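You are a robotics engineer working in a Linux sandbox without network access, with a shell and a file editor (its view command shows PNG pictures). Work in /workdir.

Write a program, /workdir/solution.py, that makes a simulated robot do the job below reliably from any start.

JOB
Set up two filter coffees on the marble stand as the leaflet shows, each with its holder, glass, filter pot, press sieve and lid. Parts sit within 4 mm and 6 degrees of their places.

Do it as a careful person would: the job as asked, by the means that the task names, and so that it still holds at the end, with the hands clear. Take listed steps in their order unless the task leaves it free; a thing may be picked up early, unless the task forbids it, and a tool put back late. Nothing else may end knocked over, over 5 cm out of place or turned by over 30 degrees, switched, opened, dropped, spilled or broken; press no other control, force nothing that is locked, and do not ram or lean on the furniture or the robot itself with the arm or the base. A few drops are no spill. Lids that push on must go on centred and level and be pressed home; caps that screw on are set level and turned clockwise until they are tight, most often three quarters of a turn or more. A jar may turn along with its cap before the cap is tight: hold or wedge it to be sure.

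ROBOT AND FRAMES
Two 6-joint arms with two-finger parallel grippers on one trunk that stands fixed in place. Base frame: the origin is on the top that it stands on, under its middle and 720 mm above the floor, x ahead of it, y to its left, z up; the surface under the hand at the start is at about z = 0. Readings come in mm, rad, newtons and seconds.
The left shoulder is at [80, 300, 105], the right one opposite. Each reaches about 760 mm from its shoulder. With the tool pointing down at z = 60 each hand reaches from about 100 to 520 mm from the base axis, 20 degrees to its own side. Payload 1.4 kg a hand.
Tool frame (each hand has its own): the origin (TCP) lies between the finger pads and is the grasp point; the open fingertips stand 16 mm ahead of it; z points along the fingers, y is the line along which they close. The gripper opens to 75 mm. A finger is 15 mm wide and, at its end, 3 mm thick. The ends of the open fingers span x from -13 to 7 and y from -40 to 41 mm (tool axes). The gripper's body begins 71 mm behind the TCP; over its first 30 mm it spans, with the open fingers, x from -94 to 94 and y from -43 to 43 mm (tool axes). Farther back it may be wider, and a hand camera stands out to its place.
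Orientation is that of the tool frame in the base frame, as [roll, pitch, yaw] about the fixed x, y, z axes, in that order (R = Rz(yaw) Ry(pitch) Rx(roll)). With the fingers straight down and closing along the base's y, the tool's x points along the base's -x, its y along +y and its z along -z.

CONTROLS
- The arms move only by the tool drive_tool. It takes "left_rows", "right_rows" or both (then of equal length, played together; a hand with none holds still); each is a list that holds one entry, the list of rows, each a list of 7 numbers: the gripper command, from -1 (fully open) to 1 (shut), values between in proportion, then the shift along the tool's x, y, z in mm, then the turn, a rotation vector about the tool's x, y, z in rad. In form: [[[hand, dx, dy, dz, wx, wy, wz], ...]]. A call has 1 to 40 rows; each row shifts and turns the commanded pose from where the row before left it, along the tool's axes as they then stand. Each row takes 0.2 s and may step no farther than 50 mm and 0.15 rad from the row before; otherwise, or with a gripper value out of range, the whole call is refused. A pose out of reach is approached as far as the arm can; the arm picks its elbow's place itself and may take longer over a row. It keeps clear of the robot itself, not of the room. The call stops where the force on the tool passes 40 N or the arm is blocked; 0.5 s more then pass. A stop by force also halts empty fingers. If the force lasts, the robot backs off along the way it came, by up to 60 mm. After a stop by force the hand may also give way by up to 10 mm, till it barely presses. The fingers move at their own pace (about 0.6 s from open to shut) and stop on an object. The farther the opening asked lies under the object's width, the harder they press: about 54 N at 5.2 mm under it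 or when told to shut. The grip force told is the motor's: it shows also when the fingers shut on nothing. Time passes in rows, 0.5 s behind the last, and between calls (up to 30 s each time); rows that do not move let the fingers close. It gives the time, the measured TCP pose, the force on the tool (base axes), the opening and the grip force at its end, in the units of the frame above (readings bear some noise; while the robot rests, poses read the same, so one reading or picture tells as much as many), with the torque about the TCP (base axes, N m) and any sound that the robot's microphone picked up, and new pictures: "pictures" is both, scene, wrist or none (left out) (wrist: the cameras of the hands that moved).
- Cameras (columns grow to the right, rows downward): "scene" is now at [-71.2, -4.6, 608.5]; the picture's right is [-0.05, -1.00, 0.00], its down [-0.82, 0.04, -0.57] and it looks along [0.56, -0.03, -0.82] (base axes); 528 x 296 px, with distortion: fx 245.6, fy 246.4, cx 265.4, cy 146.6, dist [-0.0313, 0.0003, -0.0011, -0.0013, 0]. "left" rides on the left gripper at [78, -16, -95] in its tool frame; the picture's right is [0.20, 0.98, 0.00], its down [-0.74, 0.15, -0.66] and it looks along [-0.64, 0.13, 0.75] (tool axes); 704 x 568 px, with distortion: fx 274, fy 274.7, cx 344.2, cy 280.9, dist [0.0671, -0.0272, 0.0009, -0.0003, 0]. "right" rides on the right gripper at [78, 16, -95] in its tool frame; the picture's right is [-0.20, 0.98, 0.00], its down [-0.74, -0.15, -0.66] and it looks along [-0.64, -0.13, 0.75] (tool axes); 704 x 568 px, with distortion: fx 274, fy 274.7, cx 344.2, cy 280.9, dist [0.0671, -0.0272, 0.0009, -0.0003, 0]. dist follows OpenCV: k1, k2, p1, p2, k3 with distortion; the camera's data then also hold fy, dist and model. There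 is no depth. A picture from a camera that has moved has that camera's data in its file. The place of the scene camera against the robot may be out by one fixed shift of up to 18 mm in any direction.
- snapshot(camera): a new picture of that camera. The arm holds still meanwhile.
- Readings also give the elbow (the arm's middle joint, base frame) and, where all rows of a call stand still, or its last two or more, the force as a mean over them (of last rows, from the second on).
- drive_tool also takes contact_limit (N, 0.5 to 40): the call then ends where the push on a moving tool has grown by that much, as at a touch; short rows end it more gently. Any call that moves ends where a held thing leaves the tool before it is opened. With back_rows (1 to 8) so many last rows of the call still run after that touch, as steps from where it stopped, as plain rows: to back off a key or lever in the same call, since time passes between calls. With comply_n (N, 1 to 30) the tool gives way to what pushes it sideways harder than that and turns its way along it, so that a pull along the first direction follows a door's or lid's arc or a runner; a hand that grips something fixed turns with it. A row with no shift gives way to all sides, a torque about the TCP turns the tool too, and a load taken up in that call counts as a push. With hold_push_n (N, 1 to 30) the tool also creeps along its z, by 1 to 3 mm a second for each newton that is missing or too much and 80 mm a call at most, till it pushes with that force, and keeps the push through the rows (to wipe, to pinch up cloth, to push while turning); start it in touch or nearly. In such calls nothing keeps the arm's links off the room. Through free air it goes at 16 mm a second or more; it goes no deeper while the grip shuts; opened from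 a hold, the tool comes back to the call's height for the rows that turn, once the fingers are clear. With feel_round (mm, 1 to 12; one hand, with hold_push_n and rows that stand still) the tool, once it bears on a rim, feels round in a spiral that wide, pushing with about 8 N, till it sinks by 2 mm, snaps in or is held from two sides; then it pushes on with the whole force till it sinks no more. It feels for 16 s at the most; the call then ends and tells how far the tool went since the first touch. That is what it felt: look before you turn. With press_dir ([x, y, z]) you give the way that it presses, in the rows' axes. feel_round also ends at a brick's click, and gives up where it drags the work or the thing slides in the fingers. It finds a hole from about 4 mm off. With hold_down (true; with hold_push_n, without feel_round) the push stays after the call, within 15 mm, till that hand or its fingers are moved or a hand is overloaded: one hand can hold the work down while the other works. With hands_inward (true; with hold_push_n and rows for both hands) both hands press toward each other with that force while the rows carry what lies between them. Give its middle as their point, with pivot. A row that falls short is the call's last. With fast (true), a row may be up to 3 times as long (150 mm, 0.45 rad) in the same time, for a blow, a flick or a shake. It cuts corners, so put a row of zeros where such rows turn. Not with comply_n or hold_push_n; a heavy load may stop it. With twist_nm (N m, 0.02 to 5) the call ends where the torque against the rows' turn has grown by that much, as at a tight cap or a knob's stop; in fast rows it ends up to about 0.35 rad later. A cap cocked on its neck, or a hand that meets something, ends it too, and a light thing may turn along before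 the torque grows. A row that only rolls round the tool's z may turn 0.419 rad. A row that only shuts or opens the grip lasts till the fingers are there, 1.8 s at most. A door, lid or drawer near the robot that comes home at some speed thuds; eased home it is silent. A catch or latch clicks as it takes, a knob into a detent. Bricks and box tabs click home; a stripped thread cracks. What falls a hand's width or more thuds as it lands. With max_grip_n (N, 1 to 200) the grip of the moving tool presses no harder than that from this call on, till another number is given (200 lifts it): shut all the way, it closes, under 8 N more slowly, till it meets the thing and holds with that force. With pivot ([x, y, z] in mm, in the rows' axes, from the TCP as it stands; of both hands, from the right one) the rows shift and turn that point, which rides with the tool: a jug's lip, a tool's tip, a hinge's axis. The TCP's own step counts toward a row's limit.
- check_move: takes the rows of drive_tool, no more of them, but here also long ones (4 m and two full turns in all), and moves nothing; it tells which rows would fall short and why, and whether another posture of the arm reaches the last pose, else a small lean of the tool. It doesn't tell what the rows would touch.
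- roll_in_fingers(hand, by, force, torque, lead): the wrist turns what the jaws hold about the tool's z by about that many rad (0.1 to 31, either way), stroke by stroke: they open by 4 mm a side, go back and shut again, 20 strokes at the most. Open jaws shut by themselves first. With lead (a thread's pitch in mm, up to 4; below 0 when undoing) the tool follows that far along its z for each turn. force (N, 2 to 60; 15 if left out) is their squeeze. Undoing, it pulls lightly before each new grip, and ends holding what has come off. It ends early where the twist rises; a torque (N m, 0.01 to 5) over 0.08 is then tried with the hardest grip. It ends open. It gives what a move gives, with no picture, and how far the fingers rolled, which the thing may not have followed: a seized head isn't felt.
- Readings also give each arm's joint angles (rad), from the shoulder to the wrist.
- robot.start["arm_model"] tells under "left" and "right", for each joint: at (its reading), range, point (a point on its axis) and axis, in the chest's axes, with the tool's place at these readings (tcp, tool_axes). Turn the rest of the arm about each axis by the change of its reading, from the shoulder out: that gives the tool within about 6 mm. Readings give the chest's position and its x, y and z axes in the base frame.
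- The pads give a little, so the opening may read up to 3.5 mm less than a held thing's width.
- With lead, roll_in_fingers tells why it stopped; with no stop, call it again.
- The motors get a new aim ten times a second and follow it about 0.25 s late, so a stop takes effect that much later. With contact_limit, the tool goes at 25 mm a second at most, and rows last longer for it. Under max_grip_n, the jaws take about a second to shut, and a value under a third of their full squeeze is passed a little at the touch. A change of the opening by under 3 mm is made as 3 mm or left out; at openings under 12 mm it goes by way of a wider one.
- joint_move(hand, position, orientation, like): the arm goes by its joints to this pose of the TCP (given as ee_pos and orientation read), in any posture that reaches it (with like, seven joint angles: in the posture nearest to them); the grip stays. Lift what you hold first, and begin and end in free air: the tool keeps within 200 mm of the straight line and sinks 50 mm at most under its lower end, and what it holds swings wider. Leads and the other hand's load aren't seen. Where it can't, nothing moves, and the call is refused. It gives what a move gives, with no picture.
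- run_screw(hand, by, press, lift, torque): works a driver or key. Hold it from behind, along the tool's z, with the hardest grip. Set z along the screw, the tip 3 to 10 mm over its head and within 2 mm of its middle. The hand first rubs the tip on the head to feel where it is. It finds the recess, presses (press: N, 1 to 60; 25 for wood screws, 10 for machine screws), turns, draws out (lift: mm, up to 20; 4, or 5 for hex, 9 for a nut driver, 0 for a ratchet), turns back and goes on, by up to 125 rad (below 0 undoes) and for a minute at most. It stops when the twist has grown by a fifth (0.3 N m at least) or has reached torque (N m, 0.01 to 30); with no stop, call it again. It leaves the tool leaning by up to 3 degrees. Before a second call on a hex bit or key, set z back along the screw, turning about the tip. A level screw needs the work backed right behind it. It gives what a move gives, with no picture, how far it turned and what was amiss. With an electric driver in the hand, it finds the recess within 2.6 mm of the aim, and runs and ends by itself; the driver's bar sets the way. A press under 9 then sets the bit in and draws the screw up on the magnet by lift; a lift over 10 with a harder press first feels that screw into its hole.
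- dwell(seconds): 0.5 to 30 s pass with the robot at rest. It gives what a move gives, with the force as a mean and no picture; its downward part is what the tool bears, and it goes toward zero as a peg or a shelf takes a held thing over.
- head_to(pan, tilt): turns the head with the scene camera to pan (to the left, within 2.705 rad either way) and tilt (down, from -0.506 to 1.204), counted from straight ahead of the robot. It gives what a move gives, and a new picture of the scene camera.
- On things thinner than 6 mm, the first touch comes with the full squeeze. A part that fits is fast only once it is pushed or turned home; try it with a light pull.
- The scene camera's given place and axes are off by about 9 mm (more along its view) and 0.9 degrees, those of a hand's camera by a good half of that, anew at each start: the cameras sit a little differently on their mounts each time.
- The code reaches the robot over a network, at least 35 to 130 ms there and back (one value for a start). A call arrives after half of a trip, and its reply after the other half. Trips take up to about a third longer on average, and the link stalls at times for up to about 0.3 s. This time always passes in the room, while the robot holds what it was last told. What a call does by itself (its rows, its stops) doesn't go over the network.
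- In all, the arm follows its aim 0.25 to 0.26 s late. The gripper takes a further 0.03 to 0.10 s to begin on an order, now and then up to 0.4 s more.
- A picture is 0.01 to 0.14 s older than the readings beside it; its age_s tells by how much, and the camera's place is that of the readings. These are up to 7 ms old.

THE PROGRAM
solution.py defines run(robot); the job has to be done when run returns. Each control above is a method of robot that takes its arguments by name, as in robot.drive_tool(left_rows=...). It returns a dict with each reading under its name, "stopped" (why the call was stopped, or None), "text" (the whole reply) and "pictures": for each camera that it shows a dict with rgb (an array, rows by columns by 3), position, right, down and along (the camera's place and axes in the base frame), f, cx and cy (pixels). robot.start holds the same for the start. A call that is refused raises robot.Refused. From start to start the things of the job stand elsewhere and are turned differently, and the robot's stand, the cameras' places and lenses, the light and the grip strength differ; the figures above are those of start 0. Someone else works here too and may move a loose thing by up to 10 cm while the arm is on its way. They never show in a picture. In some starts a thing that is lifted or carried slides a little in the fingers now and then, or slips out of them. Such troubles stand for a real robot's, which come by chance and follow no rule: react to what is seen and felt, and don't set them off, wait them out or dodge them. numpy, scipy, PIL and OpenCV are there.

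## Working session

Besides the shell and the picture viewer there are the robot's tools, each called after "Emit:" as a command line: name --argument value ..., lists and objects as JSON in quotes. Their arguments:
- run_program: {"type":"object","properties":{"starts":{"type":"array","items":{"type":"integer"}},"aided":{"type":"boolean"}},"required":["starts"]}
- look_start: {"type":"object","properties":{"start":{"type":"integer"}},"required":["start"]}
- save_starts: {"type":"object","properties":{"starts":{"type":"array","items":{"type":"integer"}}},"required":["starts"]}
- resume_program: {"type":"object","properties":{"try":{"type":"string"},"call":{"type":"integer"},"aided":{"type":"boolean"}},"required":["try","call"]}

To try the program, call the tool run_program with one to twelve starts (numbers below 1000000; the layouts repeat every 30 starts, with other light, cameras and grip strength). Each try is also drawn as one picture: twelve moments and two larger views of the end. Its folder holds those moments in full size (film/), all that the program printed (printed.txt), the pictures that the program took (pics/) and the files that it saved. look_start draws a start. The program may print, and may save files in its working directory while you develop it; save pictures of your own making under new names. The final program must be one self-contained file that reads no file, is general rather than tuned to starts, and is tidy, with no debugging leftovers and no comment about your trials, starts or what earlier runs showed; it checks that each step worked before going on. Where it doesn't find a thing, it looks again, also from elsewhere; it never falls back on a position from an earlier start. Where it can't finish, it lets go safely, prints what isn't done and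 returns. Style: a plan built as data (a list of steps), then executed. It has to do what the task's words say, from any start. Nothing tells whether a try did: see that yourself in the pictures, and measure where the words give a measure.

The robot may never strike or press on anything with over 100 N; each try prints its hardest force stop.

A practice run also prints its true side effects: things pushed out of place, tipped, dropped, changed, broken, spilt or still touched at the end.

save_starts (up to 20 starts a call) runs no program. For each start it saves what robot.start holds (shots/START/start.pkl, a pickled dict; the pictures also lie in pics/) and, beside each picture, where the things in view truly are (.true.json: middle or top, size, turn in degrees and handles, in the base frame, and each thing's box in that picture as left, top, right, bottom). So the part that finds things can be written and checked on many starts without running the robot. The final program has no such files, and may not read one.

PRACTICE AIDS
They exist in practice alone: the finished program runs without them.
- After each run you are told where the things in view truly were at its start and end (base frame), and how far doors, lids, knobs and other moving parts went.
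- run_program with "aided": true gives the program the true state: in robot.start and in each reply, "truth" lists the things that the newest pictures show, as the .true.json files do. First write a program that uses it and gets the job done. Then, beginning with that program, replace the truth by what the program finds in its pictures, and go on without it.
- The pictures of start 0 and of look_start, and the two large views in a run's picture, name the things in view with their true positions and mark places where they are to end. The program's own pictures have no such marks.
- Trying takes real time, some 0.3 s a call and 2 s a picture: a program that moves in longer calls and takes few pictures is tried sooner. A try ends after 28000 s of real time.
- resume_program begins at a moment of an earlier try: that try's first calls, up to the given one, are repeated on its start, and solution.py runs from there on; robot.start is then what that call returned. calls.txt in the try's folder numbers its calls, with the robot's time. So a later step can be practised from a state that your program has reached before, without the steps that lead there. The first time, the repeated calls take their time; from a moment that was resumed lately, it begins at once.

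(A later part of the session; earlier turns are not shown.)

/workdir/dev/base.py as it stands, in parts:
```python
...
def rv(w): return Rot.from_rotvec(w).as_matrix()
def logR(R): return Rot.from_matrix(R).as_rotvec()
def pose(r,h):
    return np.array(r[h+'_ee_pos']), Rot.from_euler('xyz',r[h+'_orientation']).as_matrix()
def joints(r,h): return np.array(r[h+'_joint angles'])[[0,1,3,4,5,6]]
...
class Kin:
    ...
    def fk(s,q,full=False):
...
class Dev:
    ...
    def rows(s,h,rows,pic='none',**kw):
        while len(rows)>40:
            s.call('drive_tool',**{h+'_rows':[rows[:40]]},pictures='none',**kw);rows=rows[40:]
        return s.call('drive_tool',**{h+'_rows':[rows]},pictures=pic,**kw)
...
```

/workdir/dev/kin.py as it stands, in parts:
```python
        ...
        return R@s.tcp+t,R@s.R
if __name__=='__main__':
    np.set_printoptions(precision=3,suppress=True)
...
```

View /workdir/v/a.png

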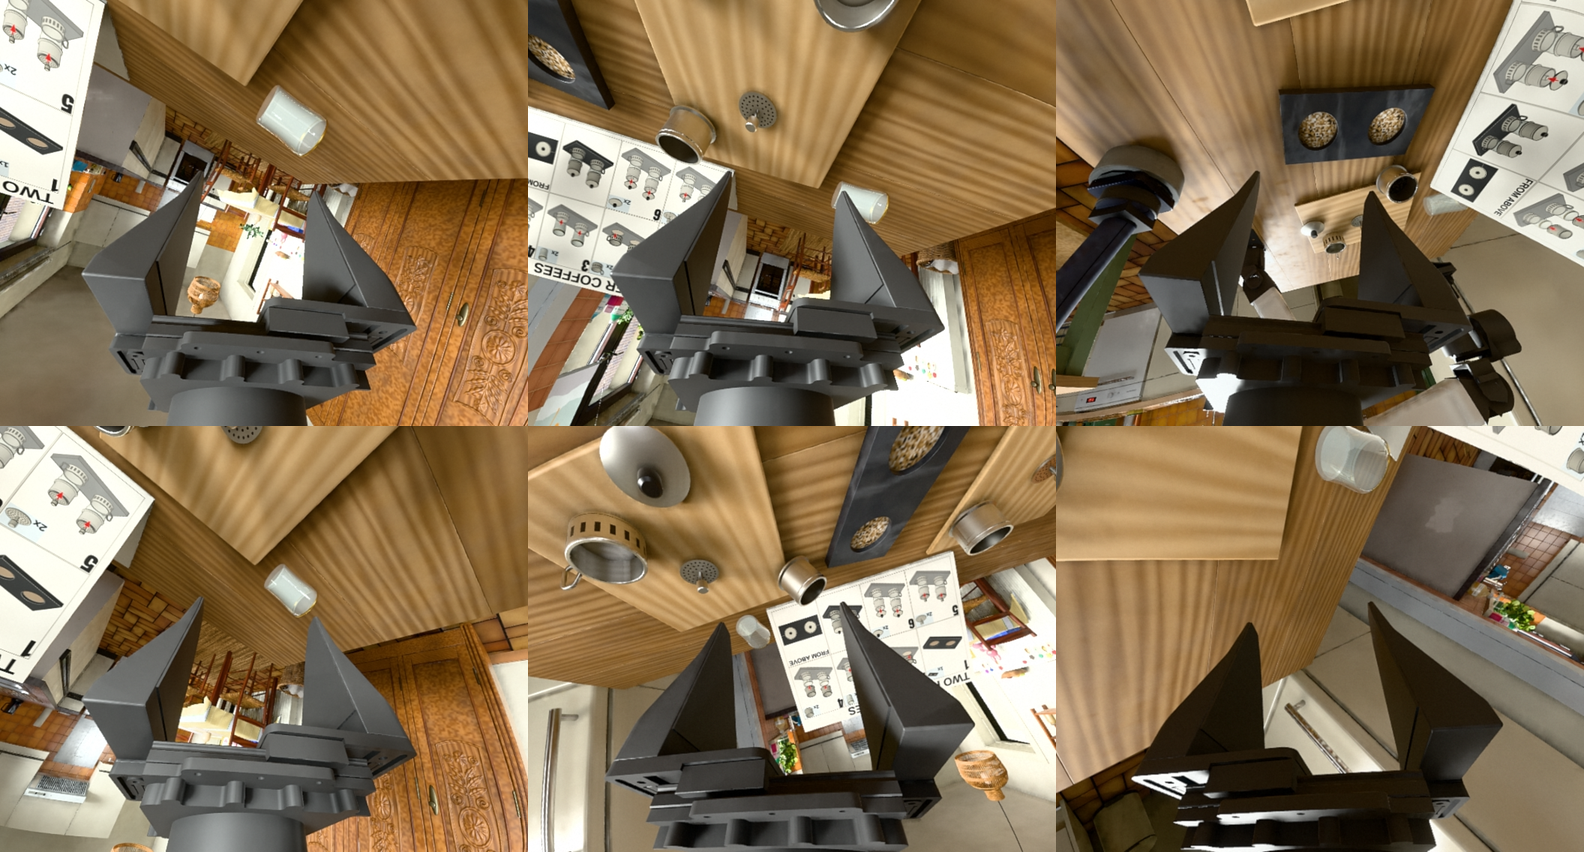

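```bash
cd /workdir; cat > dev/sfm.py <<'EOF'
import sys,pickle,numpy as np,cv2,time
sys.path.insert(0,'/workdir/dev')
from base import *
import scipy.sparse as sp, scipy.sparse.linalg as spl
from scipy.sparse.csgraph import connected_components
def Kof(p): return np.array([[p['f'],0,p['cx']],[0,p['fy'],p['cy']],[0,0,1]])
def undist(p,uv): return cv2.undistortPointsIter(np.asarray(uv,float).reshape(-1,1,2),Kof(p),np.array(p['dist']),None,None,(3,30,1e-9)).reshape(-1,2)
def campose(p): return np.array(p['position']),Rot.from_matrix(np.c_[p['right'],p['down'],p['along']]).as_matrix()
def skew(v):
    z=np.zeros(len(v));return np.stack([np.c_[z,-v[:,2],v[:,1]],np.c_[v[:,2],z,-v[:,0]],np.c_[-v[:,1],v[:,0],z]],1)
def run(name):
    L=pickle.load(open(f'/workdir/runs/{name}/log.pkl','rb'))
    V=[dict(i=i,h=c,p=p,q=joints(d,c),tool=pose(d,c)) for i,d in enumerate(L) for c,p in d['pictures'].items() if c!='scene']
    masks={}
    for h in ('left','right'):
        st=np.array([v['p']['rgb'].max(2) for v in V if v['h']==h])
        m=(np.percentile(st,70,axis=0)<105).astype(np.uint8)
        m=cv2.dilate(cv2.morphologyEx(m,cv2.MORPH_OPEN,np.ones((3,3))),np.ones((21,21)))
        masks[h]=255*(1-m)
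    sift=cv2.SIFT_create(2000,contrastThreshold=0.02,enable_precise_upscale=True)
    for v in V:
        k,d=sift.detectAndCompute(cv2.cvtColor(v['p']['rgb'],cv2.COLOR_RGB2GRAY),masks[v['h']])
        v['xy']=undist(v['p'],[a.pt for a in k]);v['d']=np.sqrt(d/d.sum(1,keepdims=True))
        v['c'],v['R']=campose(v['p'])
    off=np.cumsum([0]+[len(v['xy']) for v in V]);E=[]
    for a in range(len(V)):
        for b in range(a):
            A,B=V[a],V[b]
            S=A['d']@B['d'].T;j=S.argmax(1);s1=S[np.arange(len(j)),j];mut=S.argmax(0)[j]==np.arange(len(j))
            S[np.arange(len(j)),j]=0;s2=S.max(1)
            ok=np.nonzero(mut&((2-2*s1)<0.6*(2-2*s2)))[0]
            if len(ok)<20: continue
            Em,inl=cv2.findEssentialMat(A['xy'][ok],B['xy'][j[ok]],np.eye(3),cv2.USAC_MAGSAC,0.999,1/274)
            if inl is None or inl.sum()<20: continue
            ok=ok[inl.ravel()>0];E.append(np.c_[off[a]+ok,off[b]+j[ok]])
    E=np.vstack(E);n,lab=connected_components(sp.coo_matrix((np.ones(len(E)),E.T),shape=(off[-1],)*2),directed=False)
    view=np.repeat(np.arange(len(V)),np.diff(off));xy=np.vstack([v['xy'] for v in V])
    cnt=np.bincount(lab);key=lab*1000+view;u,c=np.unique(key,return_counts=True);bad=np.zeros(n,bool);bad[u[c>1]//1000]=True
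    keep=(cnt[lab]>=3)&~bad[lab];view,xy=view[keep],xy[keep];_,tr=np.unique(lab[keep],return_inverse=True)
    C=np.array([v['c'] for v in V]);R=np.array([v['R'] for v in V]);C0=C.copy();R0=R.copy();NP=tr.max()+1;NV=len(V)
    print('tracks',NP,'obs',len(tr))
    ray=np.c_[xy,np.ones(len(xy))];ray/=np.linalg.norm(ray,axis=1)[:,None]
    # homogeneous points around O: X = O + dir/rho
    O=C.mean(0);W=np.einsum('nij,nj->ni',R[view],ray)
    Dm=np.zeros((NP,3));np.add.at(Dm,tr,W);Dm/=np.linalg.norm(Dm,axis=1)[:,None];rho=np.full(NP,1/1500)
    for it in range(40):
        Y=Dm[tr]+rho[tr,None]*(O-C[view]);Yc=np.einsum('nji,nj->ni',R[view],Y);nr=np.linalg.norm(Yc,axis=1);U=Yc/nr[:,None]
        r=(U-ray)*274;e=np.linalg.norm(r,axis=1)
        s=max(0.5,20*0.75**it);w=1/(1+(e/s)**2)
        Pj=(np.eye(3)-U[:,:,None]*U[:,None,:])/nr[:,None,None]*274;PR=np.einsum('nij,nkj->nik',Pj,R[view])
        Jc=np.concatenate([-PR*rho[tr,None,None],PR@skew(Y)],2)
        t1=np.cross(Dm,[0.3,0.5,0.81]);t1/=np.linalg.norm(t1,axis=1)[:,None];t2=np.cross(Dm,t1)
        Jp=PR@np.stack([t1[tr],t2[tr],(O-C[view])*1e-3],2)
        Hpp=np.zeros((NP,3,3));np.add.at(Hpp,tr,w[:,None,None]*Jp.transpose(0,2,1)@Jp);Hpp+=np.eye(3)*1e-2
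        gp=np.zeros((NP,3));np.add.at(gp,tr,w[:,None]*np.einsum('nij,ni->nj',Jp,r))
        Hcc=np.zeros((NV,6,6));np.add.at(Hcc,view,w[:,None,None]*Jc.transpose(0,2,1)@Jc)
        gc=np.zeros((NV,6));np.add.at(gc,view,w[:,None]*np.einsum('nij,ni->nj',Jc,r))
        pw=np.r_[[1/15**2]*3,[1/0.1**2]*3]*0.1;Hcc+=np.diag(pw)
        gc+=pw*np.c_[C-C0,Rot.from_matrix(R@R0.transpose(0,2,1)).as_rotvec()]
        Hcp=w[:,None,None]*Jc.transpose(0,2,1)@Jp;Hi=np.linalg.inv(Hpp)
        ri=(view[:,None,None]*6+np.arange(6)[None,:,None])+np.zeros((1,1,3),int);ci=(tr[:,None,None]*3+np.arange(3)[None,None,:])+np.zeros((1,6,1),int)
        M=lambda X: sp.csr_matrix((X.ravel(),(ri.ravel(),ci.ravel())),shape=(NV*6,NP*3))
        A=M(Hcp);B=M(Hcp@Hi[tr]);S=sp.block_diag(list(Hcc)).toarray()-(B@A.T).toarray()
        dc=-np.linalg.solve(S,gc.ravel()-B@gp.ravel()) if it>1 else np.zeros(NV*6)
        dp=-np.einsum('nij,nj->ni',Hi,gp+(A.T@dc).reshape(-1,3));dc=dc.reshape(-1,6)
        C+=dc[:,:3];R=Rot.from_rotvec(dc[:,3:]).as_matrix()@R
        dp*=np.minimum(1,0.5/np.maximum(1e-9,np.linalg.norm(dp[:,:2],axis=1)))[:,None]
        Dm=Dm+t1*dp[:,:1]+t2*dp[:,1:2];rho=rho+dp[:,2]*1e-3;nn=np.linalg.norm(Dm,axis=1);Dm/=nn[:,None];rho/=nn
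    print('median px',np.median(e),'inl',(e<1).mean())
    cov=np.linalg.inv(S)
    out=[]
    for k,v in enumerate(V):
        out.append(dict(i=v['i'],h=v['h'],q=v['q'],tool=v['tool'],c0=C0[k],R0=R0[k],c=C[k],R=R[k],n=int(((view==k)&(e<1)).sum()),H=S[6*k:6*k+6,6*k:6*k+6]))
    pickle.dump(dict(V=out,X=O+Dm/rho[:,None],n=np.bincount(tr,e<1)),open(f'/workdir/runs/{name}/sfm.pkl','wb'))
    for o in out[::3]: print(o['h'],o['n'],o['c']-o['c0'],np.degrees(logR(o['R']@o['R0'].T)),'tool',np.degrees(logR(o['R']@o['R0'].T))@o['tool'][1])
if __name__=='__main__': run(sys.argv[1])
EOF
time python3 dev/sfm.py 005_start7; time python3 dev/sfm.py 005_start2
```

```text
tracks 3882 obs 19572
median px 0.19616260776275052 inl 0.8546903740036788
right 54 [ 0.45  1.86 -5.62] [-1.56  0.17 -0.72] tool [1.53 0.17 0.76]
left 440 [ 3.86 -2.48  4.84] [-3.14 -0.88  3.93] tool [ 1.37 -1.51 -4.68]
left 242 [-10.54   5.43  -6.18] [-3.55  2.55  2.5 ] tool [ 0.87 -1.61 -4.69]
left 268 [-8.59 -4.99  6.88] [-3.65  2.07  2.53] tool [ 1.76  0.74 -4.52]
left 396 [10.22 -5.53  7.25] [-2.8  -1.79  3.93] tool [ 1.96 -0.83 -4.68]
left 327 [ 5.3  -4.02  8.96] [-3.01  0.38  3.83] tool [ 1.69 -0.29 -4.58]
left 169 [-6.43 10.87 -6.56] [-3.68  2.63  2.06] tool [ 0.01 -2.11 -4.5 ]
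left 204 [ 7.74 -5.64  9.05] [-3.87 -1.15  3.76] tool [ 1.98  0.69 -5.1 ]
left 423 [ 4.07 -4.9   3.91] [-3.29 -1.14  3.65] tool [ 1.56 -1.32 -4.62]
left 94 [-8.47 13.39 -4.85] [-1.85  2.86  3.63] tool [ 0.37 -1.41 -4.77]
left 286 [ 8.15 -2.9   8.54] [-2.56 -0.37  3.99] tool [ 1.76 -0.6  -4.37]
left 238 [-1.59  1.8  11.27] [-3.68  1.95  2.13] tool [ 1.82  0.46 -4.28]
left 32 [-3.87  5.74  2.46] [-1.28 -0.76  4.7 ] tool [-0.96 -1.06 -4.72]
right 331 [ 0.37  1.98 -5.47] [-1.44 -0.18 -2.18] tool [2.51 0.39 0.63]
right 458 [ 0.63  2.82 -5.12] [-1.61 -1.   -1.68] tool [2.43 0.23 0.69]
right 157 [ 6.53  2.68 -7.57] [-2.07 -0.43 -1.28] tool [ 1.11 -2.17  0.42]
right 145 [-1.93  1.85 -6.22] [-1.13  0.03 -1.56] tool [1.66 0.97 0.15]
right 202 [ 1.25  2.49 -5.63] [-1.66 -0.09 -1.55] tool [2.25 0.08 0.29]
right 233 [-3.16 -3.59 -4.19] [-1.09 -0.78 -1.4 ] tool [0.92 1.59 0.62]
right 64 [ 0.14  4.68 -3.74] [-0.6   1.31 -1.52] tool [1.83 0.32 0.97]
right 439 [-1.1   1.86 -3.32] [-1.74 -0.81 -1.02] tool [2.01 0.65 0.5 ]
right 216 [-5.55 -0.16 -4.15] [-1.11  0.18 -1.29] tool [0.51 1.52 0.61]
right 175 [ 7.03  4.97 -9.22] [-2.1  -1.25 -0.89] tool [ 1.68 -1.85  0.73]
right 262 [-1.13  0.84 -3.65] [-1.51 -0.14 -1.22] tool [1.55 0.93 0.71]
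right 292 [ 4.46  5.8  -6.18] [-2.11 -0.93 -1.19] tool [ 2.25 -1.17  0.5 ]
tracks 4013 obs 20813
median px 0.21247258544132794 inl 0.8594628357276702
right 31 [-0.77  2.25 -2.3 ] [-1.08 -0.71 -0.83] tool [ 1.06 -0.71  0.86]
left 324 [-3.26  3.01 -0.38] [ 1.7   0.2  -0.86] tool [-1.23  0.41  1.41]
left 227 [ 6.87 -6.74  2.13] [ 2.69 -0.58 -0.98] tool [0.29 1.76 2.31]
left 309 [ 2.89 -0.21 -9.5 ] [ 3.18 -1.02 -1.09] tool [-2.13 -0.22  2.79]
left 384 [-6.1   3.96 -2.69] [ 1.69  0.69 -1.17] tool [-1.37  0.04  1.68]
left 322 [-3.78  3.52 -6.52] [ 2.12 -0.12 -1.12] tool [-1.63 -0.16  1.76]
left 173 [  4.02 -10.14   5.46] [ 2.34 -0.78 -0.91] tool [0.66 1.37 2.14]
left 135 [-5.49  4.49 -5.23] [ 2.38  0.41 -1.  ] tool [-1.5  -0.93  1.92]
left 346 [-3.56  3.76 -0.37] [ 1.75  0.39 -1.21] tool [-1.16  0.44  1.78]
left 159 [  1.97 -12.15   1.35] [ 1.86 -1.12 -1.05] tool [0.46 1.56 1.78]
left 284 [-6.65  1.23 -4.1 ] [ 1.81  0.13 -1.1 ] tool [-1.5  -0.18  1.49]
left 304 [ 0.81 -3.98 -5.66] [ 2.51 -0.98 -0.34] tool [-1.78 -0.69  1.93]
left 25 [ 0.57 -4.62 -0.7 ] [ 1.07  0.69 -1.61] tool [0.84 0.94 1.63]
right 377 [-1.37  1.03  2.69] [ 0.28  0.49 -1.57] tool [ 0.79 -0.01  1.46]
right 429 [-0.42 -0.17  3.33] [-0.01 -0.53 -1.48] tool [ 0.97 -0.46  1.16]
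right 146 [-1.93  0.7   1.96] [-0.22 -0.95 -1.38] tool [-0.4  -1.19  1.13]
right 111 [ 0.71 -0.91  5.1 ] [ 1.04 -0.29 -0.9 ] tool [ 0.15 -0.26  1.37]
right 245 [-1.13  1.37  2.71] [ 0.45 -0.3  -1.01] tool [ 0.26 -0.37  1.05]
right 333 [ 1.91 -0.55  7.21] [ 0.28 -0.35 -1.22] tool [0.73 0.22 1.05]
right 78 [ 1.01 -2.47  1.37] [ 0.65  1.24 -1.02] tool [0.69 0.96 1.27]
right 431 [0.92 0.37 3.41] [-0.5  -0.69 -0.94] tool [ 1.07 -0.15  0.67]
right 285 [ 3.05 -0.58  6.15] [ 0.13  0.25 -1.16] tool [0.09 0.45 1.1 ]
right 187 [-5.09  0.36 -0.1 ] [-0.65 -1.56 -0.94] tool [ 0.19 -1.73  0.85]
right 289 [1.93 1.74 3.25] [-0.37 -0.37 -1.06] tool [0.82 0.04 0.86]
right 274 [-4.22  1.28  0.42] [-0.55 -0.81 -1.07] tool [ 0.7  -1.05  0.7 ]
real	1m39.504s
user	3m6.338s
sys	0m1.183s

real	1m42.824s
user	3m13.497s
sys	0m0.859s
```

```bash
cd /workdir; cat > dev/fitk.py <<'EOF'
import sys,pickle,numpy as np
sys.path.insert(0,'/workdir/dev')
from base import *
from scipy.optimize import least_squares
name=sys.argv[1]
L=pickle.load(open(f'/workdir/runs/{name}/log.pkl','rb'))
V=[v for v in pickle.load(open(f'/workdir/runs/{name}/sfm.pkl','rb'))['V'] if v['n']>90 and v['i']>0]
kin={h:Kin(L[0]['arm_model'][h]) for h in ('left','right')}
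mount={}
for h in kin:
    v=[v for v in V if v['h']==h]
    t=np.array([x['tool'][1].T@(x['c0']-x['tool'][0]) for x in v]);R=Rot.from_matrix([x['tool'][1].T@x['R0'] for x in v])
    mount[h]=(t.mean(0),R.mean().as_matrix());print(h,t.mean(0),t.std(0))
def grav(h,q):
    p,R,P,A=kin[h].fk(q,True)
    coms=[(0.5*(P[1]+P[2]),1.3,1),(0.5*(P[2]+P[3]),0.9,2),(0.5*(P[3]+P[4]),0.45,3),(P[5],0.4,4),(p+R@[0,0,-100],0.6,5),(p+R@mount[h][0],0.1,5)]
    return np.array([sum(A[j]@np.cross(c-P[j],[0,0,-9.81*m])/1000 for c,m,k in coms if k>=j) for j in range(6)])
for v in V:
    v['tau']=grav(v['h'],v['q']);v['dq']=v['q']-joints(L[v['i']-1],v['h'])
def feats(v,mode):
    F=[np.ones(6)]
    if 'c' in mode: F.append(v['tau'])
    if 'b' in mode: F.append(np.tanh(v['tau']/0.02))
    if 'd' in mode: F.append(np.sign(v['dq']))
    if 's' in mode: F+= [np.sin(v['q']),np.cos(v['q'])]
    if 'l' in mode: F+= [v['q']-[0,0,1.5,0.8,1.57,0]]
    return np.array(F)
def fit(mode,show=False):
    nf=len(feats(V[0],mode));n=6+6*nf
    def res(x,raw=False):
        G=rv(x[:3]);out=[]
        for v in V:
            y=x[7:7+n] if v['h']=='left' else x[7+n:]
            dq=(y[6:].reshape(nf,6)*feats(v,mode)).sum(0)
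            p,R,P,A=kin[v['h']].fk(v['q']+dq,True);t,M=mount[v['h']]
            c=p+R@(t+y[:3]);Rc=R@rv(y[3:6])@M
            c1=(1+x[6])*G@(v['c']-[300,0,200])+[300,0,200]+x[3:6];R1=G@v['R']
            e=np.r_[c1-c,np.degrees(logR(R1@Rc.T))*5]
            if raw:
                J=np.r_[np.cross(A,c-P).T*np.pi/180,5*A.T];out.append(np.r_[e[:3],e[3:]/5,np.linalg.solve(J,e)])
            else: out.append(e)
        if raw: return np.array(out)
        pr=np.r_[[1/5]*3,[1/0.01]*3,[1/0.05]*6*nf]*0.5
        return np.r_[np.ravel(out),x[7:7+n]*pr,x[7+n:]*pr]
    s=least_squares(res,np.zeros(7+2*n),x_scale='jac',loss='soft_l1')
    r=res(s.x,True)
    print(mode,'rms',np.sqrt((r**2).mean(0)),'gauge',np.degrees(s.x[:3]),s.x[3:6],s.x[6]*100)
    if show:
        for y in (s.x[7:7+n],s.x[7+n:]): print(y[:3],np.degrees(y[3:6]));print(np.degrees(y[6:]).reshape(nf,6))
    return r
for m in ['','c','b','d','cb','cbd','cbdl','cbds']:
    r=fit(m,m in('','cbd','cbds'))
    if m=='': pickle.dump((V,r),open(f'/workdir/runs/{name}/res.pkl','wb'))
EOF
python3 dev/fitk.py 005_start7 & python3 dev/fitk.py 005_start2 > /tmp/o2; wait; cat /tmp/o2
```

```text
left [ 78.39 -16.16 -95.19] [0.42 0.63 0.24]
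right [ 77.64  16.12 -94.46] [0.23 0.35 0.13]
 rms [0.71 0.64 1.58 0.27 0.38 0.14 0.19 0.29 1.01 0.34 0.17 0.13] gauge [-0.31  0.45  0.22] [-4.45 -6.51  5.58] -1.137009194959973
[ 0.93 -0.69 -8.55] [ 0.13 -0.07 -0.14]
[[ 0.63  0.02  0.03 -0.72 -1.46  5.47]]
[-0.2   3.23 -1.15] [ 0.2  -0.37 -0.08]
[[-0.46  0.22 -0.32  1.45  1.67  0.08]]
c rms [0.72 0.58 1.55 0.25 0.38 0.13 0.17 0.22 0.83 0.26 0.12 0.13] gauge [-0.28  0.51  0.19] [-4.55 -6.79  4.22] -1.1096494881387005
b rms [0.72 0.64 1.57 0.26 0.39 0.13 0.19 0.28 0.98 0.33 0.16 0.13] gauge [-0.3   0.47  0.22] [-4.49 -6.46  5.43] -1.1346839585553852
d rms [0.62 0.55 1.55 0.25 0.38 0.09 0.14 0.25 0.91 0.3  0.14 0.12] gauge [-0.29  0.49  0.2 ] [-4.3  -6.6   4.75] -1.2353992323846086
cb rms [0.72 0.58 1.55 0.25 0.38 0.13 0.17 0.22 0.83 0.26 0.12 0.13] gauge [-0.28  0.52  0.19] [-4.58 -6.77  4.25] -1.107534451122705
cbd rms [0.62 0.51 1.53 0.25 0.38 0.09 0.14 0.2  0.79 0.24 0.11 0.11] gauge [-0.28  0.53  0.18] [-4.36 -6.8   4.05] -1.2033061565775824
[ 1.05 -0.51 -7.76] [ 0.11  0.09 -0.15]
[[ 0.69 -0.11 -0.2  -0.87 -1.49  5.51]
 [ 0.    0.04  0.11  0.06  0.53 -0.41]
 [-0.   -0.11 -0.2  -0.03  0.02  0.02]
 [-0.12 -0.03 -0.06 -0.07 -0.05 -0.03]]
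[ 0.11  3.27 -0.32] [ 0.21 -0.24 -0.08]
[[-0.54 -0.04 -0.06  1.16  1.6   0.07]
 [-0.    0.04  0.    0.26  0.76 -0.42]
 [-0.   -0.04 -0.06  0.01 -0.04  0.04]
 [-0.1  -0.04 -0.03 -0.01 -0.05 -0.04]]
cbdl rms [0.53 0.48 1.51 0.24 0.38 0.07 0.13 0.15 0.68 0.21 0.1  0.1 ] gauge [-0.28  0.53  0.22] [-4.76 -6.39  4.04] -1.3121446836661785
cbds rms [0.5  0.49 1.24 0.16 0.26 0.06 0.13 0.24 0.8  0.32 0.1  0.1 ] gauge [-0.26  0.51  0.19] [-4.73 -6.42  4.79] -1.3207299956919907
[ 0.73 -0.55 -7.29] [ 0.11 -0.06 -0.15]
[[ 0.54  0.36 -1.63 -0.13 -2.34  5.44]
 [ 0.   -0.1   0.29 -0.18  0.12 -0.02]
 [-0.    0.36 -1.63 -0.33 -0.    0.08]
 [-0.15  0.03  0.03 -0.03 -0.05 -0.04]
 [ 0.17  0.72  1.92 -0.22  0.89  0.15]
 [ 0.12 -0.33  0.25  0.36  0.29  0.1 ]]
[-0.68  3.45 -0.3 ] [ 0.23 -0.5  -0.09]
[[-1.04 -0.23  0.23  0.88  1.39  0.08]
 [-0.    0.1  -0.1  -0.29 -0.2  -0.12]
 [ 0.   -0.23  0.23  0.02 -0.01  0.02]
 [-0.1  -0.03 -0.02 -0.01 -0.03 -0.02]
 [ 0.26 -0.77 -0.01  0.27  0.22  0.01]
 [ 0.57  0.03  0.32  1.12  0.66  0.08]]
left [ 77.51 -15.94 -94.55] [0.44 0.41 0.21]
right [ 78.23  15.99 -94.88] [0.21 0.36 0.18]
 rms [0.57 0.5  0.64 0.16 0.12 0.17 0.17 0.17 0.26 0.19 0.21 0.15] gauge [-0.64  0.14 -0.65] [ 4.35  1.81 -8.75] 0.5961809250137674
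[-0.15  3.04  9.06] [ 0.02 -0.36  0.  ]
[[-0.12  0.87  0.45 -0.31  0.5  -2.29]]
[ 1.21 -4.77 -1.66] [-0.07 -0.16  0.21]
[[ 0.97  1.01  0.04 -0.64  1.95  2.1 ]]
c rms [0.48 0.45 0.57 0.12 0.1  0.16 0.15 0.1  0.2  0.18 0.16 0.14] gauge [-0.6   0.22 -0.67] [  4.29   1.57 -10.32] 0.6337992880285841
b rms [0.59 0.52 0.65 0.15 0.12 0.16 0.17 0.17 0.25 0.18 0.2  0.15] gauge [-0.63  0.18 -0.65] [ 4.33  1.87 -8.98] 0.6080533915080296
d rms [0.52 0.39 0.62 0.12 0.1  0.12 0.13 0.15 0.24 0.18 0.15 0.12] gauge [-0.63  0.21 -0.68] [ 4.56  1.58 -9.65] 0.5541360195855979
cb rms [0.49 0.45 0.57 0.12 0.1  0.16 0.15 0.1  0.2  0.18 0.16 0.14] gauge [-0.6   0.22 -0.67] [  4.32   1.55 -10.35] 0.6383204024131556
cbd rms [0.44 0.37 0.55 0.1  0.08 0.12 0.12 0.1  0.19 0.17 0.13 0.11] gauge [-0.6   0.25 -0.69] [  4.55   1.4  -10.58] 0.6107068493674259
[ 0.12  3.15 10.21] [ 0.02 -0.2  -0.  ]
[[-0.06  0.34 -0.2  -0.75  0.48 -2.26]
 [-0.    0.04  0.16  0.12  0.6  -0.28]
 [-0.    0.34 -0.2   0.32  0.01  0.03]
 [-0.09  0.01  0.02  0.   -0.07 -0.09]]
[ 1.51 -4.74 -0.57] [-0.11 -0.08  0.21]
[[ 0.83  0.32 -0.05 -0.77  1.83  2.04]
 [ 0.    0.05  0.07  0.08  0.31  0.38]
 [-0.    0.32 -0.05 -0.03  0.03 -0.05]
 [-0.08  0.01  0.   -0.04 -0.13 -0.06]]
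cbdl rms [0.39 0.35 0.52 0.1  0.08 0.11 0.11 0.09 0.17 0.15 0.12 0.11] gauge [-0.61  0.26 -0.7 ] [  4.51   1.27 -10.84] 0.718823159104531
cbds rms [0.38 0.34 0.53 0.1  0.07 0.1  0.11 0.09 0.18 0.14 0.12 0.1 ] gauge [-0.61  0.25 -0.71] [  4.53   1.25 -10.51] 0.709253913028515
[ 0.39  3.17 10.52] [ 0.04 -0.17 -0.  ]
[[ 0.06  0.83 -0.7  -0.3   0.7  -2.21]
 [-0.   -0.07  0.23  0.43  0.6  -0.41]
 [ 0.    0.83 -0.7   0.21  0.01  0.02]
 [-0.12  0.01  0.02 -0.02 -0.06 -0.07]
 [ 0.1   1.08  0.48 -0.08 -0.22 -0.08]
 [-0.18 -0.37 -0.33 -0.67  0.03 -0.07]]
[ 1.49 -4.86 -0.48] [-0.1  -0.16  0.21]
[[ 0.43  0.07 -0.03 -0.54  1.68  2.09]
 [-0.    0.09  0.01  0.16 -0.04  0.55]
 [ 0.    0.07 -0.03 -0.02  0.05 -0.04]
 [-0.08 -0.02 -0.01 -0.04 -0.08 -0.07]
 [ 0.25 -0.16  0.24 -0.11  0.17  0.11]
 [ 0.33  0.33 -0.15 -0.17  0.46 -0.08]]
```

```bash
mkdir -p /workdir/src && cd /workdir && cat > src/a_geom.py <<'EOF'
import itertools
from dataclasses import dataclass, field

import cv2
import numpy as np
from scipy import ndimage
from scipy.spatial.transform import Rotation

HANDS = ("left", "right")
UP = np.array([0.0, 0.0, 1.0])
DEG = np.pi / 180


# ---------------------------------------------------------------- geometry

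def unit(v):
    v = np.asarray(v, float)
    return v / np.maximum(np.linalg.norm(v, axis=-1, keepdims=True), 1e-12)


def dot(a, b):
    return np.sum(a * b, axis=-1)


def wrap(angle):
    return (angle + np.pi) % (2 * np.pi) - np.pi


def turn(vector):
    """Rotation matrix of a rotation vector."""
    return Rotation.from_rotvec(vector).as_matrix()


def turn_vector(matrix):
    return Rotation.from_matrix(matrix).as_rotvec()


def spin(axis, angle):
    """Rotation matrices about coordinate axis 0, 1 or 2, for any shape of angles."""
    angle = np.asarray(angle, float)
    i, j = (axis + 1) % 3, (axis + 2) % 3
    out = np.zeros(angle.shape + (3, 3))
    out[..., axis, axis] = 1
    out[..., i, i] = out[..., j, j] = np.cos(angle)
    out[..., j, i] = np.sin(angle)
    out[..., i, j] = -np.sin(angle)
    return out


def swing(a, b):
    """The smallest rotation that takes direction a to direction b."""
    normal = np.cross(a, b)
    return turn(unit(normal) * np.arctan2(np.linalg.norm(normal), a @ b))


def frame(rotation=np.eye(3), origin=(0, 0, 0)):
    """Homogeneous transforms from rotations and origins."""
    rotation, origin = np.asarray(rotation, float), np.asarray(origin, float)
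    out = np.zeros(np.broadcast_shapes(rotation.shape[:-2], origin.shape[:-1]) + (4, 4))
    out[..., :3, :3] = rotation
    out[..., :3, 3] = origin
    out[..., 3, 3] = 1
    return out


def inverse(pose):
    back = np.swapaxes(pose[..., :3, :3], -1, -2)
    return frame(back, -(back @ pose[..., :3, 3:])[..., 0])


def carry(pose, points):
    """Points (n, 3) moved by a pose or by a stack of poses."""
    return points @ np.swapaxes(pose[..., :3, :3], -1, -2) + pose[..., None, :3, 3]


def shifted(pose, by):
    out = np.array(pose)
    out[..., :3, 3] += by
    return out


def tool_axes(heading, lean, roll=0.0):
    """Fingers down, leaning towards a heading, then rolled about themselves."""
    return spin(2, heading) @ spin(1, -np.asarray(lean)) @ np.diag([-1.0, 1.0, -1.0]) @ spin(2, roll)


def gap(a, b):
    """Distance and angle between two poses."""
    return (np.linalg.norm(a[:3, 3] - b[:3, 3]),
            np.linalg.norm(turn_vector(a[:3, :3].T @ b[:3, :3])))


def straight(a, b, step, angle=0.1):
    """Poses along the straight way from a to b, a left out."""
    distance, twist = gap(a, b)
    share = np.linspace(0, 1, 2 + int(max(distance / step, twist / angle)))[1:, None]
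    return frame(a[:3, :3] @ turn(share * turn_vector(a[:3, :3].T @ b[:3, :3])),
                 a[:3, 3] + share * (b[:3, 3] - a[:3, 3]))


EOF
cat > src/b_arm.py <<'EOF'
# ---------------------------------------------------------------- the arms

JOINTS = [0, 1, 3, 4, 5, 6]
SQUARE_POSTURE = np.array([0, 0, np.pi / 2, 0, np.pi / 2, 0])
LINK_MASS = np.array([0.0, 1.3, 0.9, 0.45, 0.4, 0.7])
SAG = np.array([0.0, 0.04, 0.1, 0.15, 0.3, 0.0]) * DEG


class Arm:
    """Kinematics of one arm, with the joint offsets and camera mount that calibration finds."""

    def __init__(self, hand, start):
        model = start["arm_model"][hand]
        self.hand = hand
        self.side = 1 if hand == "left" else -1
        self.limits = np.array(model["range"])[JOINTS]
        self.zero = np.array(model["at"])[JOINTS]
        self.points = np.array(model["point"])[JOINTS] + start["chest position"]
        self.axes = unit(np.array(model["axis"])[JOINTS])
        self.tool = frame(Rotation.from_matrix(np.transpose(model["tool_axes"])).as_matrix(),
                          np.add(model["tcp"], start["chest position"]))
        self.tool, self.points, self.axes = self.chain(SQUARE_POSTURE)
        self.zero = SQUARE_POSTURE
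        self.base = self.points[0]
        self.given_mount = inverse(self.read_pose(start)) @ camera_pose(start["pictures"][hand])
        self.mount = self.given_mount
        self.offsets = np.zeros(6)

    def read_pose(self, reply):
        return frame(Rotation.from_euler("xyz", reply[self.hand + "_orientation"]).as_matrix(),
                     reply[self.hand + "_ee_pos"])

    def read_joints(self, reply):
        return np.array(reply[self.hand + "_joint angles"])[JOINTS]

    def chain(self, q):
        """Tool pose, joint points and joint axes for joint angles of shape (..., 6)."""
        q = np.asarray(q, float)
        pose = np.broadcast_to(np.eye(4), q.shape[:-1] + (4, 4))
        points, axes = [], []
        for i, (point, axis) in enumerate(zip(self.points, self.axes)):
            points.append(pose[..., :3, :3] @ point + pose[..., :3, 3])
            axes.append(pose[..., :3, :3] @ axis)
            angle = (q[..., i] - self.zero[i])[..., None, None]
            cross = np.cross(np.eye(3), axis)
            step = np.eye(3) + np.sin(angle) * cross + (1 - np.cos(angle)) * (cross @ cross)
            pose = pose @ frame(step, point - step @ point)
        return pose @ self.tool, np.stack(points, -2), np.stack(axes, -2)

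    def solve(self, pose):
        """Joint angles for tool poses, and how far (rad) they stay inside their limits."""
        shoulder, elbow, wrist, hub = self.points[1:5] - self.base
        hub_in_tool = carry(inverse(self.tool), self.base + [[hub[0], 0, wrist[2]]])[0]
        centre = pose[..., :3, :3] @ hub_in_tool + pose[..., :3, 3] - self.base
        heading = np.arctan2(centre[..., 1], centre[..., 0])
        local = spin(2, -heading) @ pose[..., :3, :3]
        pitch = np.arctan2(-local[..., 2, 2], local[..., 0, 2])
        pitch = np.where(pitch < -np.pi / 2, pitch + 2 * np.pi, pitch)
        yaw = np.arcsin(np.clip(local[..., 1, 2], -1, 1))
        rest = spin(2, -yaw) @ spin(1, -pitch) @ local
        roll = np.arctan2(rest[..., 2, 1], rest[..., 1, 1])
        out = np.hypot(centre[..., 0], centre[..., 1]) - (hub - wrist)[0] * np.cos(pitch) - shoulder[0]
        high = centre[..., 2] + (hub - wrist)[0] * np.sin(pitch) - shoulder[2]
        upper, lower = np.linalg.norm(elbow - shoulder), np.linalg.norm(wrist - elbow)
        span = np.hypot(out, high)
        bend = (span ** 2 - upper ** 2 - lower ** 2) / (2 * upper * lower)
        inner = np.arccos(np.clip(bend, -1, 1))
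        lift = np.arctan2(out, high) - np.arctan2(lower * np.sin(inner), upper + lower * np.cos(inner))
        fold = inner - np.arctan2((wrist - elbow)[0], (wrist - elbow)[2])
        q = self.zero + np.stack([heading, lift, fold, pitch - lift - fold, yaw, roll], -1) * self.signs()
        spare = np.minimum(q - self.limits[:, 0], self.limits[:, 1] - q).min(-1)
        return q, np.minimum(spare, np.where(bend < 1, inner - 0.25, -bend))

    def signs(self):
        return np.sign(self.axes[np.arange(6), [2, 1, 1, 1, 2, 0]])

    def sag(self, q):
        """How far the links hang below what the motors read."""
        tool, points, axes = self.chain(q)
        ends = np.concatenate([points[..., 1:, :], tool[..., None, :3, 3]], -2)
        weight = LINK_MASS * 9.81e-3
        moment = np.cumsum((weight[:, None] * (points + ends) / 2)[..., ::-1, :], -2)[..., ::-1, :]
        lever = moment - np.cumsum(weight[::-1])[::-1, None] * points
        return SAG * dot(axes, np.cross(lever, -UP))

    def true_joints(self, motors):
        return motors + self.offsets + self.sag(motors)

    def motor_joints(self, q):
        return q - self.offsets - self.sag(q)


EOF
cat > src/c_cam.py <<'EOF'
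# ---------------------------------------------------------------- cameras and their calibration

GRIPPER_OUTLINE = np.array([[265, 195], [300, 230], [290, 390], [385, 390], [395, 220], [445, 215],
                            [640, 440], [560, 568], [140, 568], [55, 360]])


def camera_pose(picture):
    axes = np.column_stack([picture["right"], picture["down"], picture["along"]])
    return frame(Rotation.from_matrix(axes).as_matrix(), picture["position"])


class View:
    """One picture with its lens and the place it was taken from."""

    def __init__(self, picture, arm, motors):
        self.rgb = np.ascontiguousarray(picture["rgb"])
        self.focal = np.array([picture["f"], picture["fy"]])
        self.centre = np.array([picture["cx"], picture["cy"]])
        self.dist = np.array(picture["dist"], float)
        self.arm, self.motors = arm, motors
        self.play = np.zeros(6)
        self.update()

    def update(self):
        self.tool = self.arm.chain(self.arm.true_joints(self.motors) + self.play)[0]
        self.pose = self.tool @ self.arm.mount

    def project(self, points):
        """Pixels of points (..., 3); those behind the lens or far outside land at -1e4."""
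        local = (points - self.pose[:3, 3]) @ self.pose[:3, :3]
        depth = np.maximum(local[..., 2], 1e-6)
        x, y = local[..., 0] / depth, local[..., 1] / depth
        r2 = x * x + y * y
        k1, k2, p1, p2, k3 = self.dist
        gain = 1 + r2 * (k1 + r2 * (k2 + r2 * k3))
        bent = np.stack([x * gain + 2 * p1 * x * y + p2 * (r2 + 2 * x * x),
                         y * gain + 2 * p2 * x * y + p1 * (r2 + 2 * y * y)], -1)
        return np.where((r2 < 3.2)[..., None], bent * self.focal + self.centre, -1e4)

    def rays(self, pixels):
        """Unit rays of pixels (n, 2) in the camera's axes."""
        lens = np.array([[self.focal[0], 0, self.centre[0]], [0, self.focal[1], self.centre[1]], [0, 0, 1]])
        flat = cv2.undistortPointsIter(np.asarray(pixels, float).reshape(-1, 1, 2), lens, self.dist,
                                       None, None, (3, 30, 1e-9)).reshape(-1, 2)
        return unit(np.column_stack([flat, np.ones(len(flat))]))

    def features(self):
        """Rays and descriptors of the room's distinct spots."""
        outline = GRIPPER_OUTLINE - (344, 281)
        outline = outline * (self.arm.side, 1) * self.focal / 274 + self.centre
        mask = np.full(self.rgb.shape[:2], 255, np.uint8)
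        cv2.fillPoly(mask, [outline.astype(np.int32)], 0)
        sift = cv2.SIFT_create(1500, contrastThreshold=0.015, enable_precise_upscale=True)
        spots, codes = sift.detectAndCompute(cv2.cvtColor(self.rgb, cv2.COLOR_RGB2GRAY), mask)
        if len(spots) < 2:
            return np.zeros((2, 3)), np.zeros((2, 128), np.float32)
        return self.rays([s.pt for s in spots]), np.sqrt(codes / codes.sum(1, keepdims=True))


def match_views(views):
    """Pairs of views with the rays of the spots that both show."""
    features = [view.features() for view in views]
    pairs = []
    for a, b in itertools.combinations(range(len(views)), 2):
        (rays_a, codes_a), (rays_b, codes_b) = features[a], features[b]
        alike = codes_a @ codes_b.T
        rows, best = np.arange(len(alike)), alike.argmax(1)
        first = alike[rows, best]
        mutual = first >= alike.max(0)[best]
        alike[rows, best] = 0
        good = mutual & (1 - first < 0.6 * (1 - alike.max(1)))
        if good.sum() >= 12:
            pairs.append((a, b, rays_a[good], rays_b[best[good]]))
    return pairs


def calibrate(arms, views, pairs):
    """Finds joint offsets and camera mounts that make all matched rays meet.

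    Returns the share of matches that agree with the result."""
    spread = np.concatenate([np.r_[np.array([1, 1, 1, 2, 2, 4]) * DEG, [5] * 3, [0.4 * DEG] * 3]] * 2
                            + [np.full(6 * len(views), 0.12 * DEG)])
    state = np.zeros(len(spread))
    for step in range(41):
        for k, arm in enumerate(arms):
            arm.offsets = state[12 * k:12 * k + 6].copy()
            arm.mount = frame(turn(state[12 * k + 9:12 * k + 12]) @ arm.given_mount[:3, :3],
                              arm.given_mount[:3, 3] + state[12 * k + 6:12 * k + 9])
        slopes = np.zeros((len(views), 6, len(state)))
        for i, view in enumerate(views):
            own = slice(24 + 6 * i, 30 + 6 * i)
            view.play = state[own].copy()
            view.update()
            _, points, axes = view.arm.chain(view.arm.true_joints(view.motors))
            k = 12 * arms.index(view.arm)
            slopes[i, :, k:k + 6] = np.vstack([np.cross(axes, view.pose[:3, 3] - points).T, axes.T])
            slopes[i, :3, k + 6:k + 9] = slopes[i, 3:, k + 9:k + 12] = view.tool[:3, :3]
            slopes[i, :, own] = slopes[i, :, k:k + 6] * (step > 15)
        tolerance = max(0.4, 15 * 0.85 ** step) / 274
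        normal, pull = np.zeros((6 * len(views),) * 2), np.zeros(6 * len(views))
        agree = []
        for a, b, rays_a, rays_b in pairs:
            u, v = rays_a @ views[a].pose[:3, :3].T, rays_b @ views[b].pose[:3, :3].T
            line = views[b].pose[:3, 3] - views[a].pose[:3, 3]
            t, plane = unit(line), np.cross(u, v)
            scale = 1 / np.sqrt(2.02 - (u @ t) ** 2 - (v @ t) ** 2)
            miss = plane @ t * scale
            sideways = (plane - np.outer(plane @ t, t)) / np.linalg.norm(line)
            slope = scale[:, None] * np.hstack([-sideways, np.cross(u, np.cross(v, t)),
                                                sideways, np.cross(v, np.cross(t, u))])
            weight = 0.5 / tolerance ** 2 / (1 + (miss / tolerance) ** 2) ** 2
            index = np.r_[6 * a:6 * a + 6, 6 * b:6 * b + 6]
            normal[np.ix_(index, index)] += slope.T @ (slope * weight[:, None])
            pull[index] += slope.T @ (weight * miss)
            agree.append(np.abs(miss) < 1 / 274)
        flat = slopes.reshape(-1, len(state))
        state -= np.linalg.solve(flat.T @ normal @ flat + np.diag(spread ** -2),
                                 flat.T @ pull + state / spread ** 2)
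    return np.concatenate(agree).mean()


EOF
cat > dev/lib.py <<'EOF'
import glob,pickle,time,sys
import numpy as np
np.set_printoptions(precision=2,suppress=True,linewidth=200)
for _f in sorted(glob.glob('/workdir/src/[a-y]_*.py')): exec(compile(open(_f).read(),_f,'exec'))
def load(name): return pickle.load(open(f'/workdir/runs/{name}/log.pkl','rb'))
def views_of(L,arms):
    return [View(p,arms[HANDS.index(c)],arms[HANDS.index(c)].read_joints(d)) for d in L for c,p in d['pictures'].items() if c!='scene']
EOF
cat > dev/t1.py <<'EOF'
exec(open('/workdir/dev/lib.py').read())
name=sys.argv[1];L=load(name);arms=[Arm(h,L[0]) for h in HANDS]
for a in arms:
    Q=np.array([a.read_joints(d) for d in L]);T=np.array([a.read_pose(d) for d in L])
    F=a.chain(Q)[0];print('fk-read',(F-T)[:,:3,3].std(0),'ik',np.abs(a.solve(F)[0]-Q).max(0)*1000, a.given_mount[:3,3])
V=views_of(L,arms)[2:];t=time.time();P=match_views(V);print(time.time()-t,len(P),sum(len(p[2]) for p in P))
t=time.time();print(calibrate(arms,V,P),time.time()-t)
def show():
    return np.concatenate([np.r_[a.offsets/DEG,a.mount[:3,3]-a.given_mount[:3,3],turn_vector(a.mount[:3,:3]@a.given_mount[:3,:3].T)/DEG] for a in arms])
print(show()); print('play',np.std([v.play for v in V],0)/DEG)
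def poses(): return np.array([v.arm.chain(v.arm.true_joints(v.motors))[0] for v in V]),np.array([v.arm.chain(v.arm.true_joints(v.motors))[0]@v.arm.mount for v in V])
T0,C0=poses();pickle.dump([(a.offsets,a.mount) for a in arms],open(f'/workdir/runs/{name}/cal.pkl','wb'))
rng=np.random.default_rng(0)
for n in (8,8,12,12,12,16,16):
    idx=sorted(list(rng.choice(36,n,False))+list(36+rng.choice(36,n,False)));m={j:i for i,j in enumerate(idx)}
    s=calibrate(arms,[V[j] for j in idx],[(m[a],m[b],x,y) for a,b,x,y in P if a in m and b in m])
    T,C=poses();print(n,round(s,2),'tcp',np.sqrt(((T-T0)[:,:3,3]**2).mean(0)),'cam',np.sqrt(((C-C0)[:,:3,3]**2).mean(0)),np.mean([gap(a,b)[1] for a,b in zip(C,C0)]).round(4)/DEG,show()[[6,7,8,18,19,20]])
EOF
export OMP_NUM_THREADS=1; python3 dev/t1.py 005_start7 > /tmp/o1 2>&1 & OMP_NUM_THREADS=1 python3 dev/t1.py 005_start2; wait; cat /tmp/o1
```

```text
fk-read [0.18 0.25 0.24] ik [0.39 0.22 0.41 0.4  0.34 0.37] [ 77.03 -16.02 -95.  ]
fk-read [0.12 0.22 0.18] ik [0.45 0.51 0.6  0.21 0.22 0.37] [ 78.03  15.81 -94.8 ]
21.4218111038208 2108 92392
0.5193847952203654 17.464309692382812
[-0.06  0.54  0.01 -0.44  0.52 -2.23  0.27  3.14 11.09  0.   -0.44 -0.01  0.91  0.57 -0.18 -0.9   1.89  2.13  1.47 -4.81 -0.22 -0.17 -0.18  0.1 ]
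play [0.1  0.06 0.05 0.06 0.11 0.09]
8 0.51 tcp [0.56 0.42 2.63] cam [0.91 0.73 3.5 ] 0.2119943841984046 [ 0.33  3.43  8.78  0.74 -4.82 -0.72]
8 0.48 tcp [0.89 1.19 1.33] cam [0.93 0.91 2.72] 0.2291831180523293 [-0.04  3.06  9.63  0.63 -5.35 -4.38]
12 0.53 tcp [0.24 0.26 0.23] cam [0.28 0.22 0.18] 0.08021409131831525 [-0.02  2.99 10.97  1.32 -4.99 -0.54]
12 0.52 tcp [0.39 0.41 0.36] cam [0.47 0.34 0.4 ] 0.05156620156177409 [ 0.34  3.35 10.6   1.78 -4.9  -0.09]
12 0.5 tcp [0.35 0.27 0.61] cam [0.37 0.3  1.53] 0.09167324722093172 [ 0.12  3.03  9.77  1.72 -4.89 -1.2 ]
16 0.52 tcp [0.25 0.22 0.9 ] cam [0.23 0.24 1.08] 0.13178029288008933 [ 0.5   3.15 10.61  1.33 -4.66 -0.13]
16 0.52 tcp [0.23 0.19 0.53] cam [0.18 0.15 0.2 ] 0.10886198107485641 [ 0.27  3.22 11.39  1.4  -4.69 -0.84]
fk-read [0.23 0.29 0.26] ik [0.5  0.4  0.8  0.55 0.32 0.44] [ 78.3  -15.98 -94.69]
fk-read [0.15 0.17 0.18] ik [0.42 0.25 0.25 0.1  0.3  0.35] [ 77.27  16.98 -94.51]
20.717564821243286 2081 92873
0.5083285777351868 17.089564085006714
[ 0.65 -0.28 -0.76 -0.59 -1.35  5.65  1.19 -0.5  -7.73  0.22 -0.05 -0.07 -0.53 -0.09 -0.97  1.44  1.62 -0.11  0.24  3.01  0.38  0.17 -0.4  -0.04]
play [0.1  0.06 0.07 0.06 0.07 0.07]
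8 0.51 tcp [0.63 0.39 3.4 ] cam [1.1  0.69 4.01] 0.1604281826366305 [ 1.46  0.18 -6.26 -0.45  2.1   0.52]
8 0.51 tcp [0.49 0.46 3.38] cam [0.67 0.39 2.67] 0.1604281826366305 [ 1.51 -0.03 -6.39 -0.34  2.61 -1.79]
12 0.46 tcp [1.14 1.47 2.52] cam [1.03 1.13 2.47] 0.21772396214971282 [ 0.75 -0.65 -7.66  0.48  3.08  0.38]
12 0.56 tcp [0.28 0.24 1.22] cam [0.4  0.3  0.91] 0.12032113697747286 [ 1.28 -0.45 -6.95  0.2   3.19 -0.38]
12 0.51 tcp [0.73 0.4  1.12] cam [0.43 0.46 0.72] 0.10886198107485641 [ 0.8  -0.39 -6.69 -0.68  2.91  0.51]
16 0.54 tcp [0.29 0.45 1.01] cam [0.27 0.35 0.77] 0.040107045659157625 [ 1.36 -0.76 -7.67  0.21  3.3  -0.12]
16 0.46 tcp [0.25 0.29 0.48] cam [0.32 0.34 0.68] 0.1604281826366305 [ 0.7  -0.4  -7.82  0.27  3.07  0.63]
```

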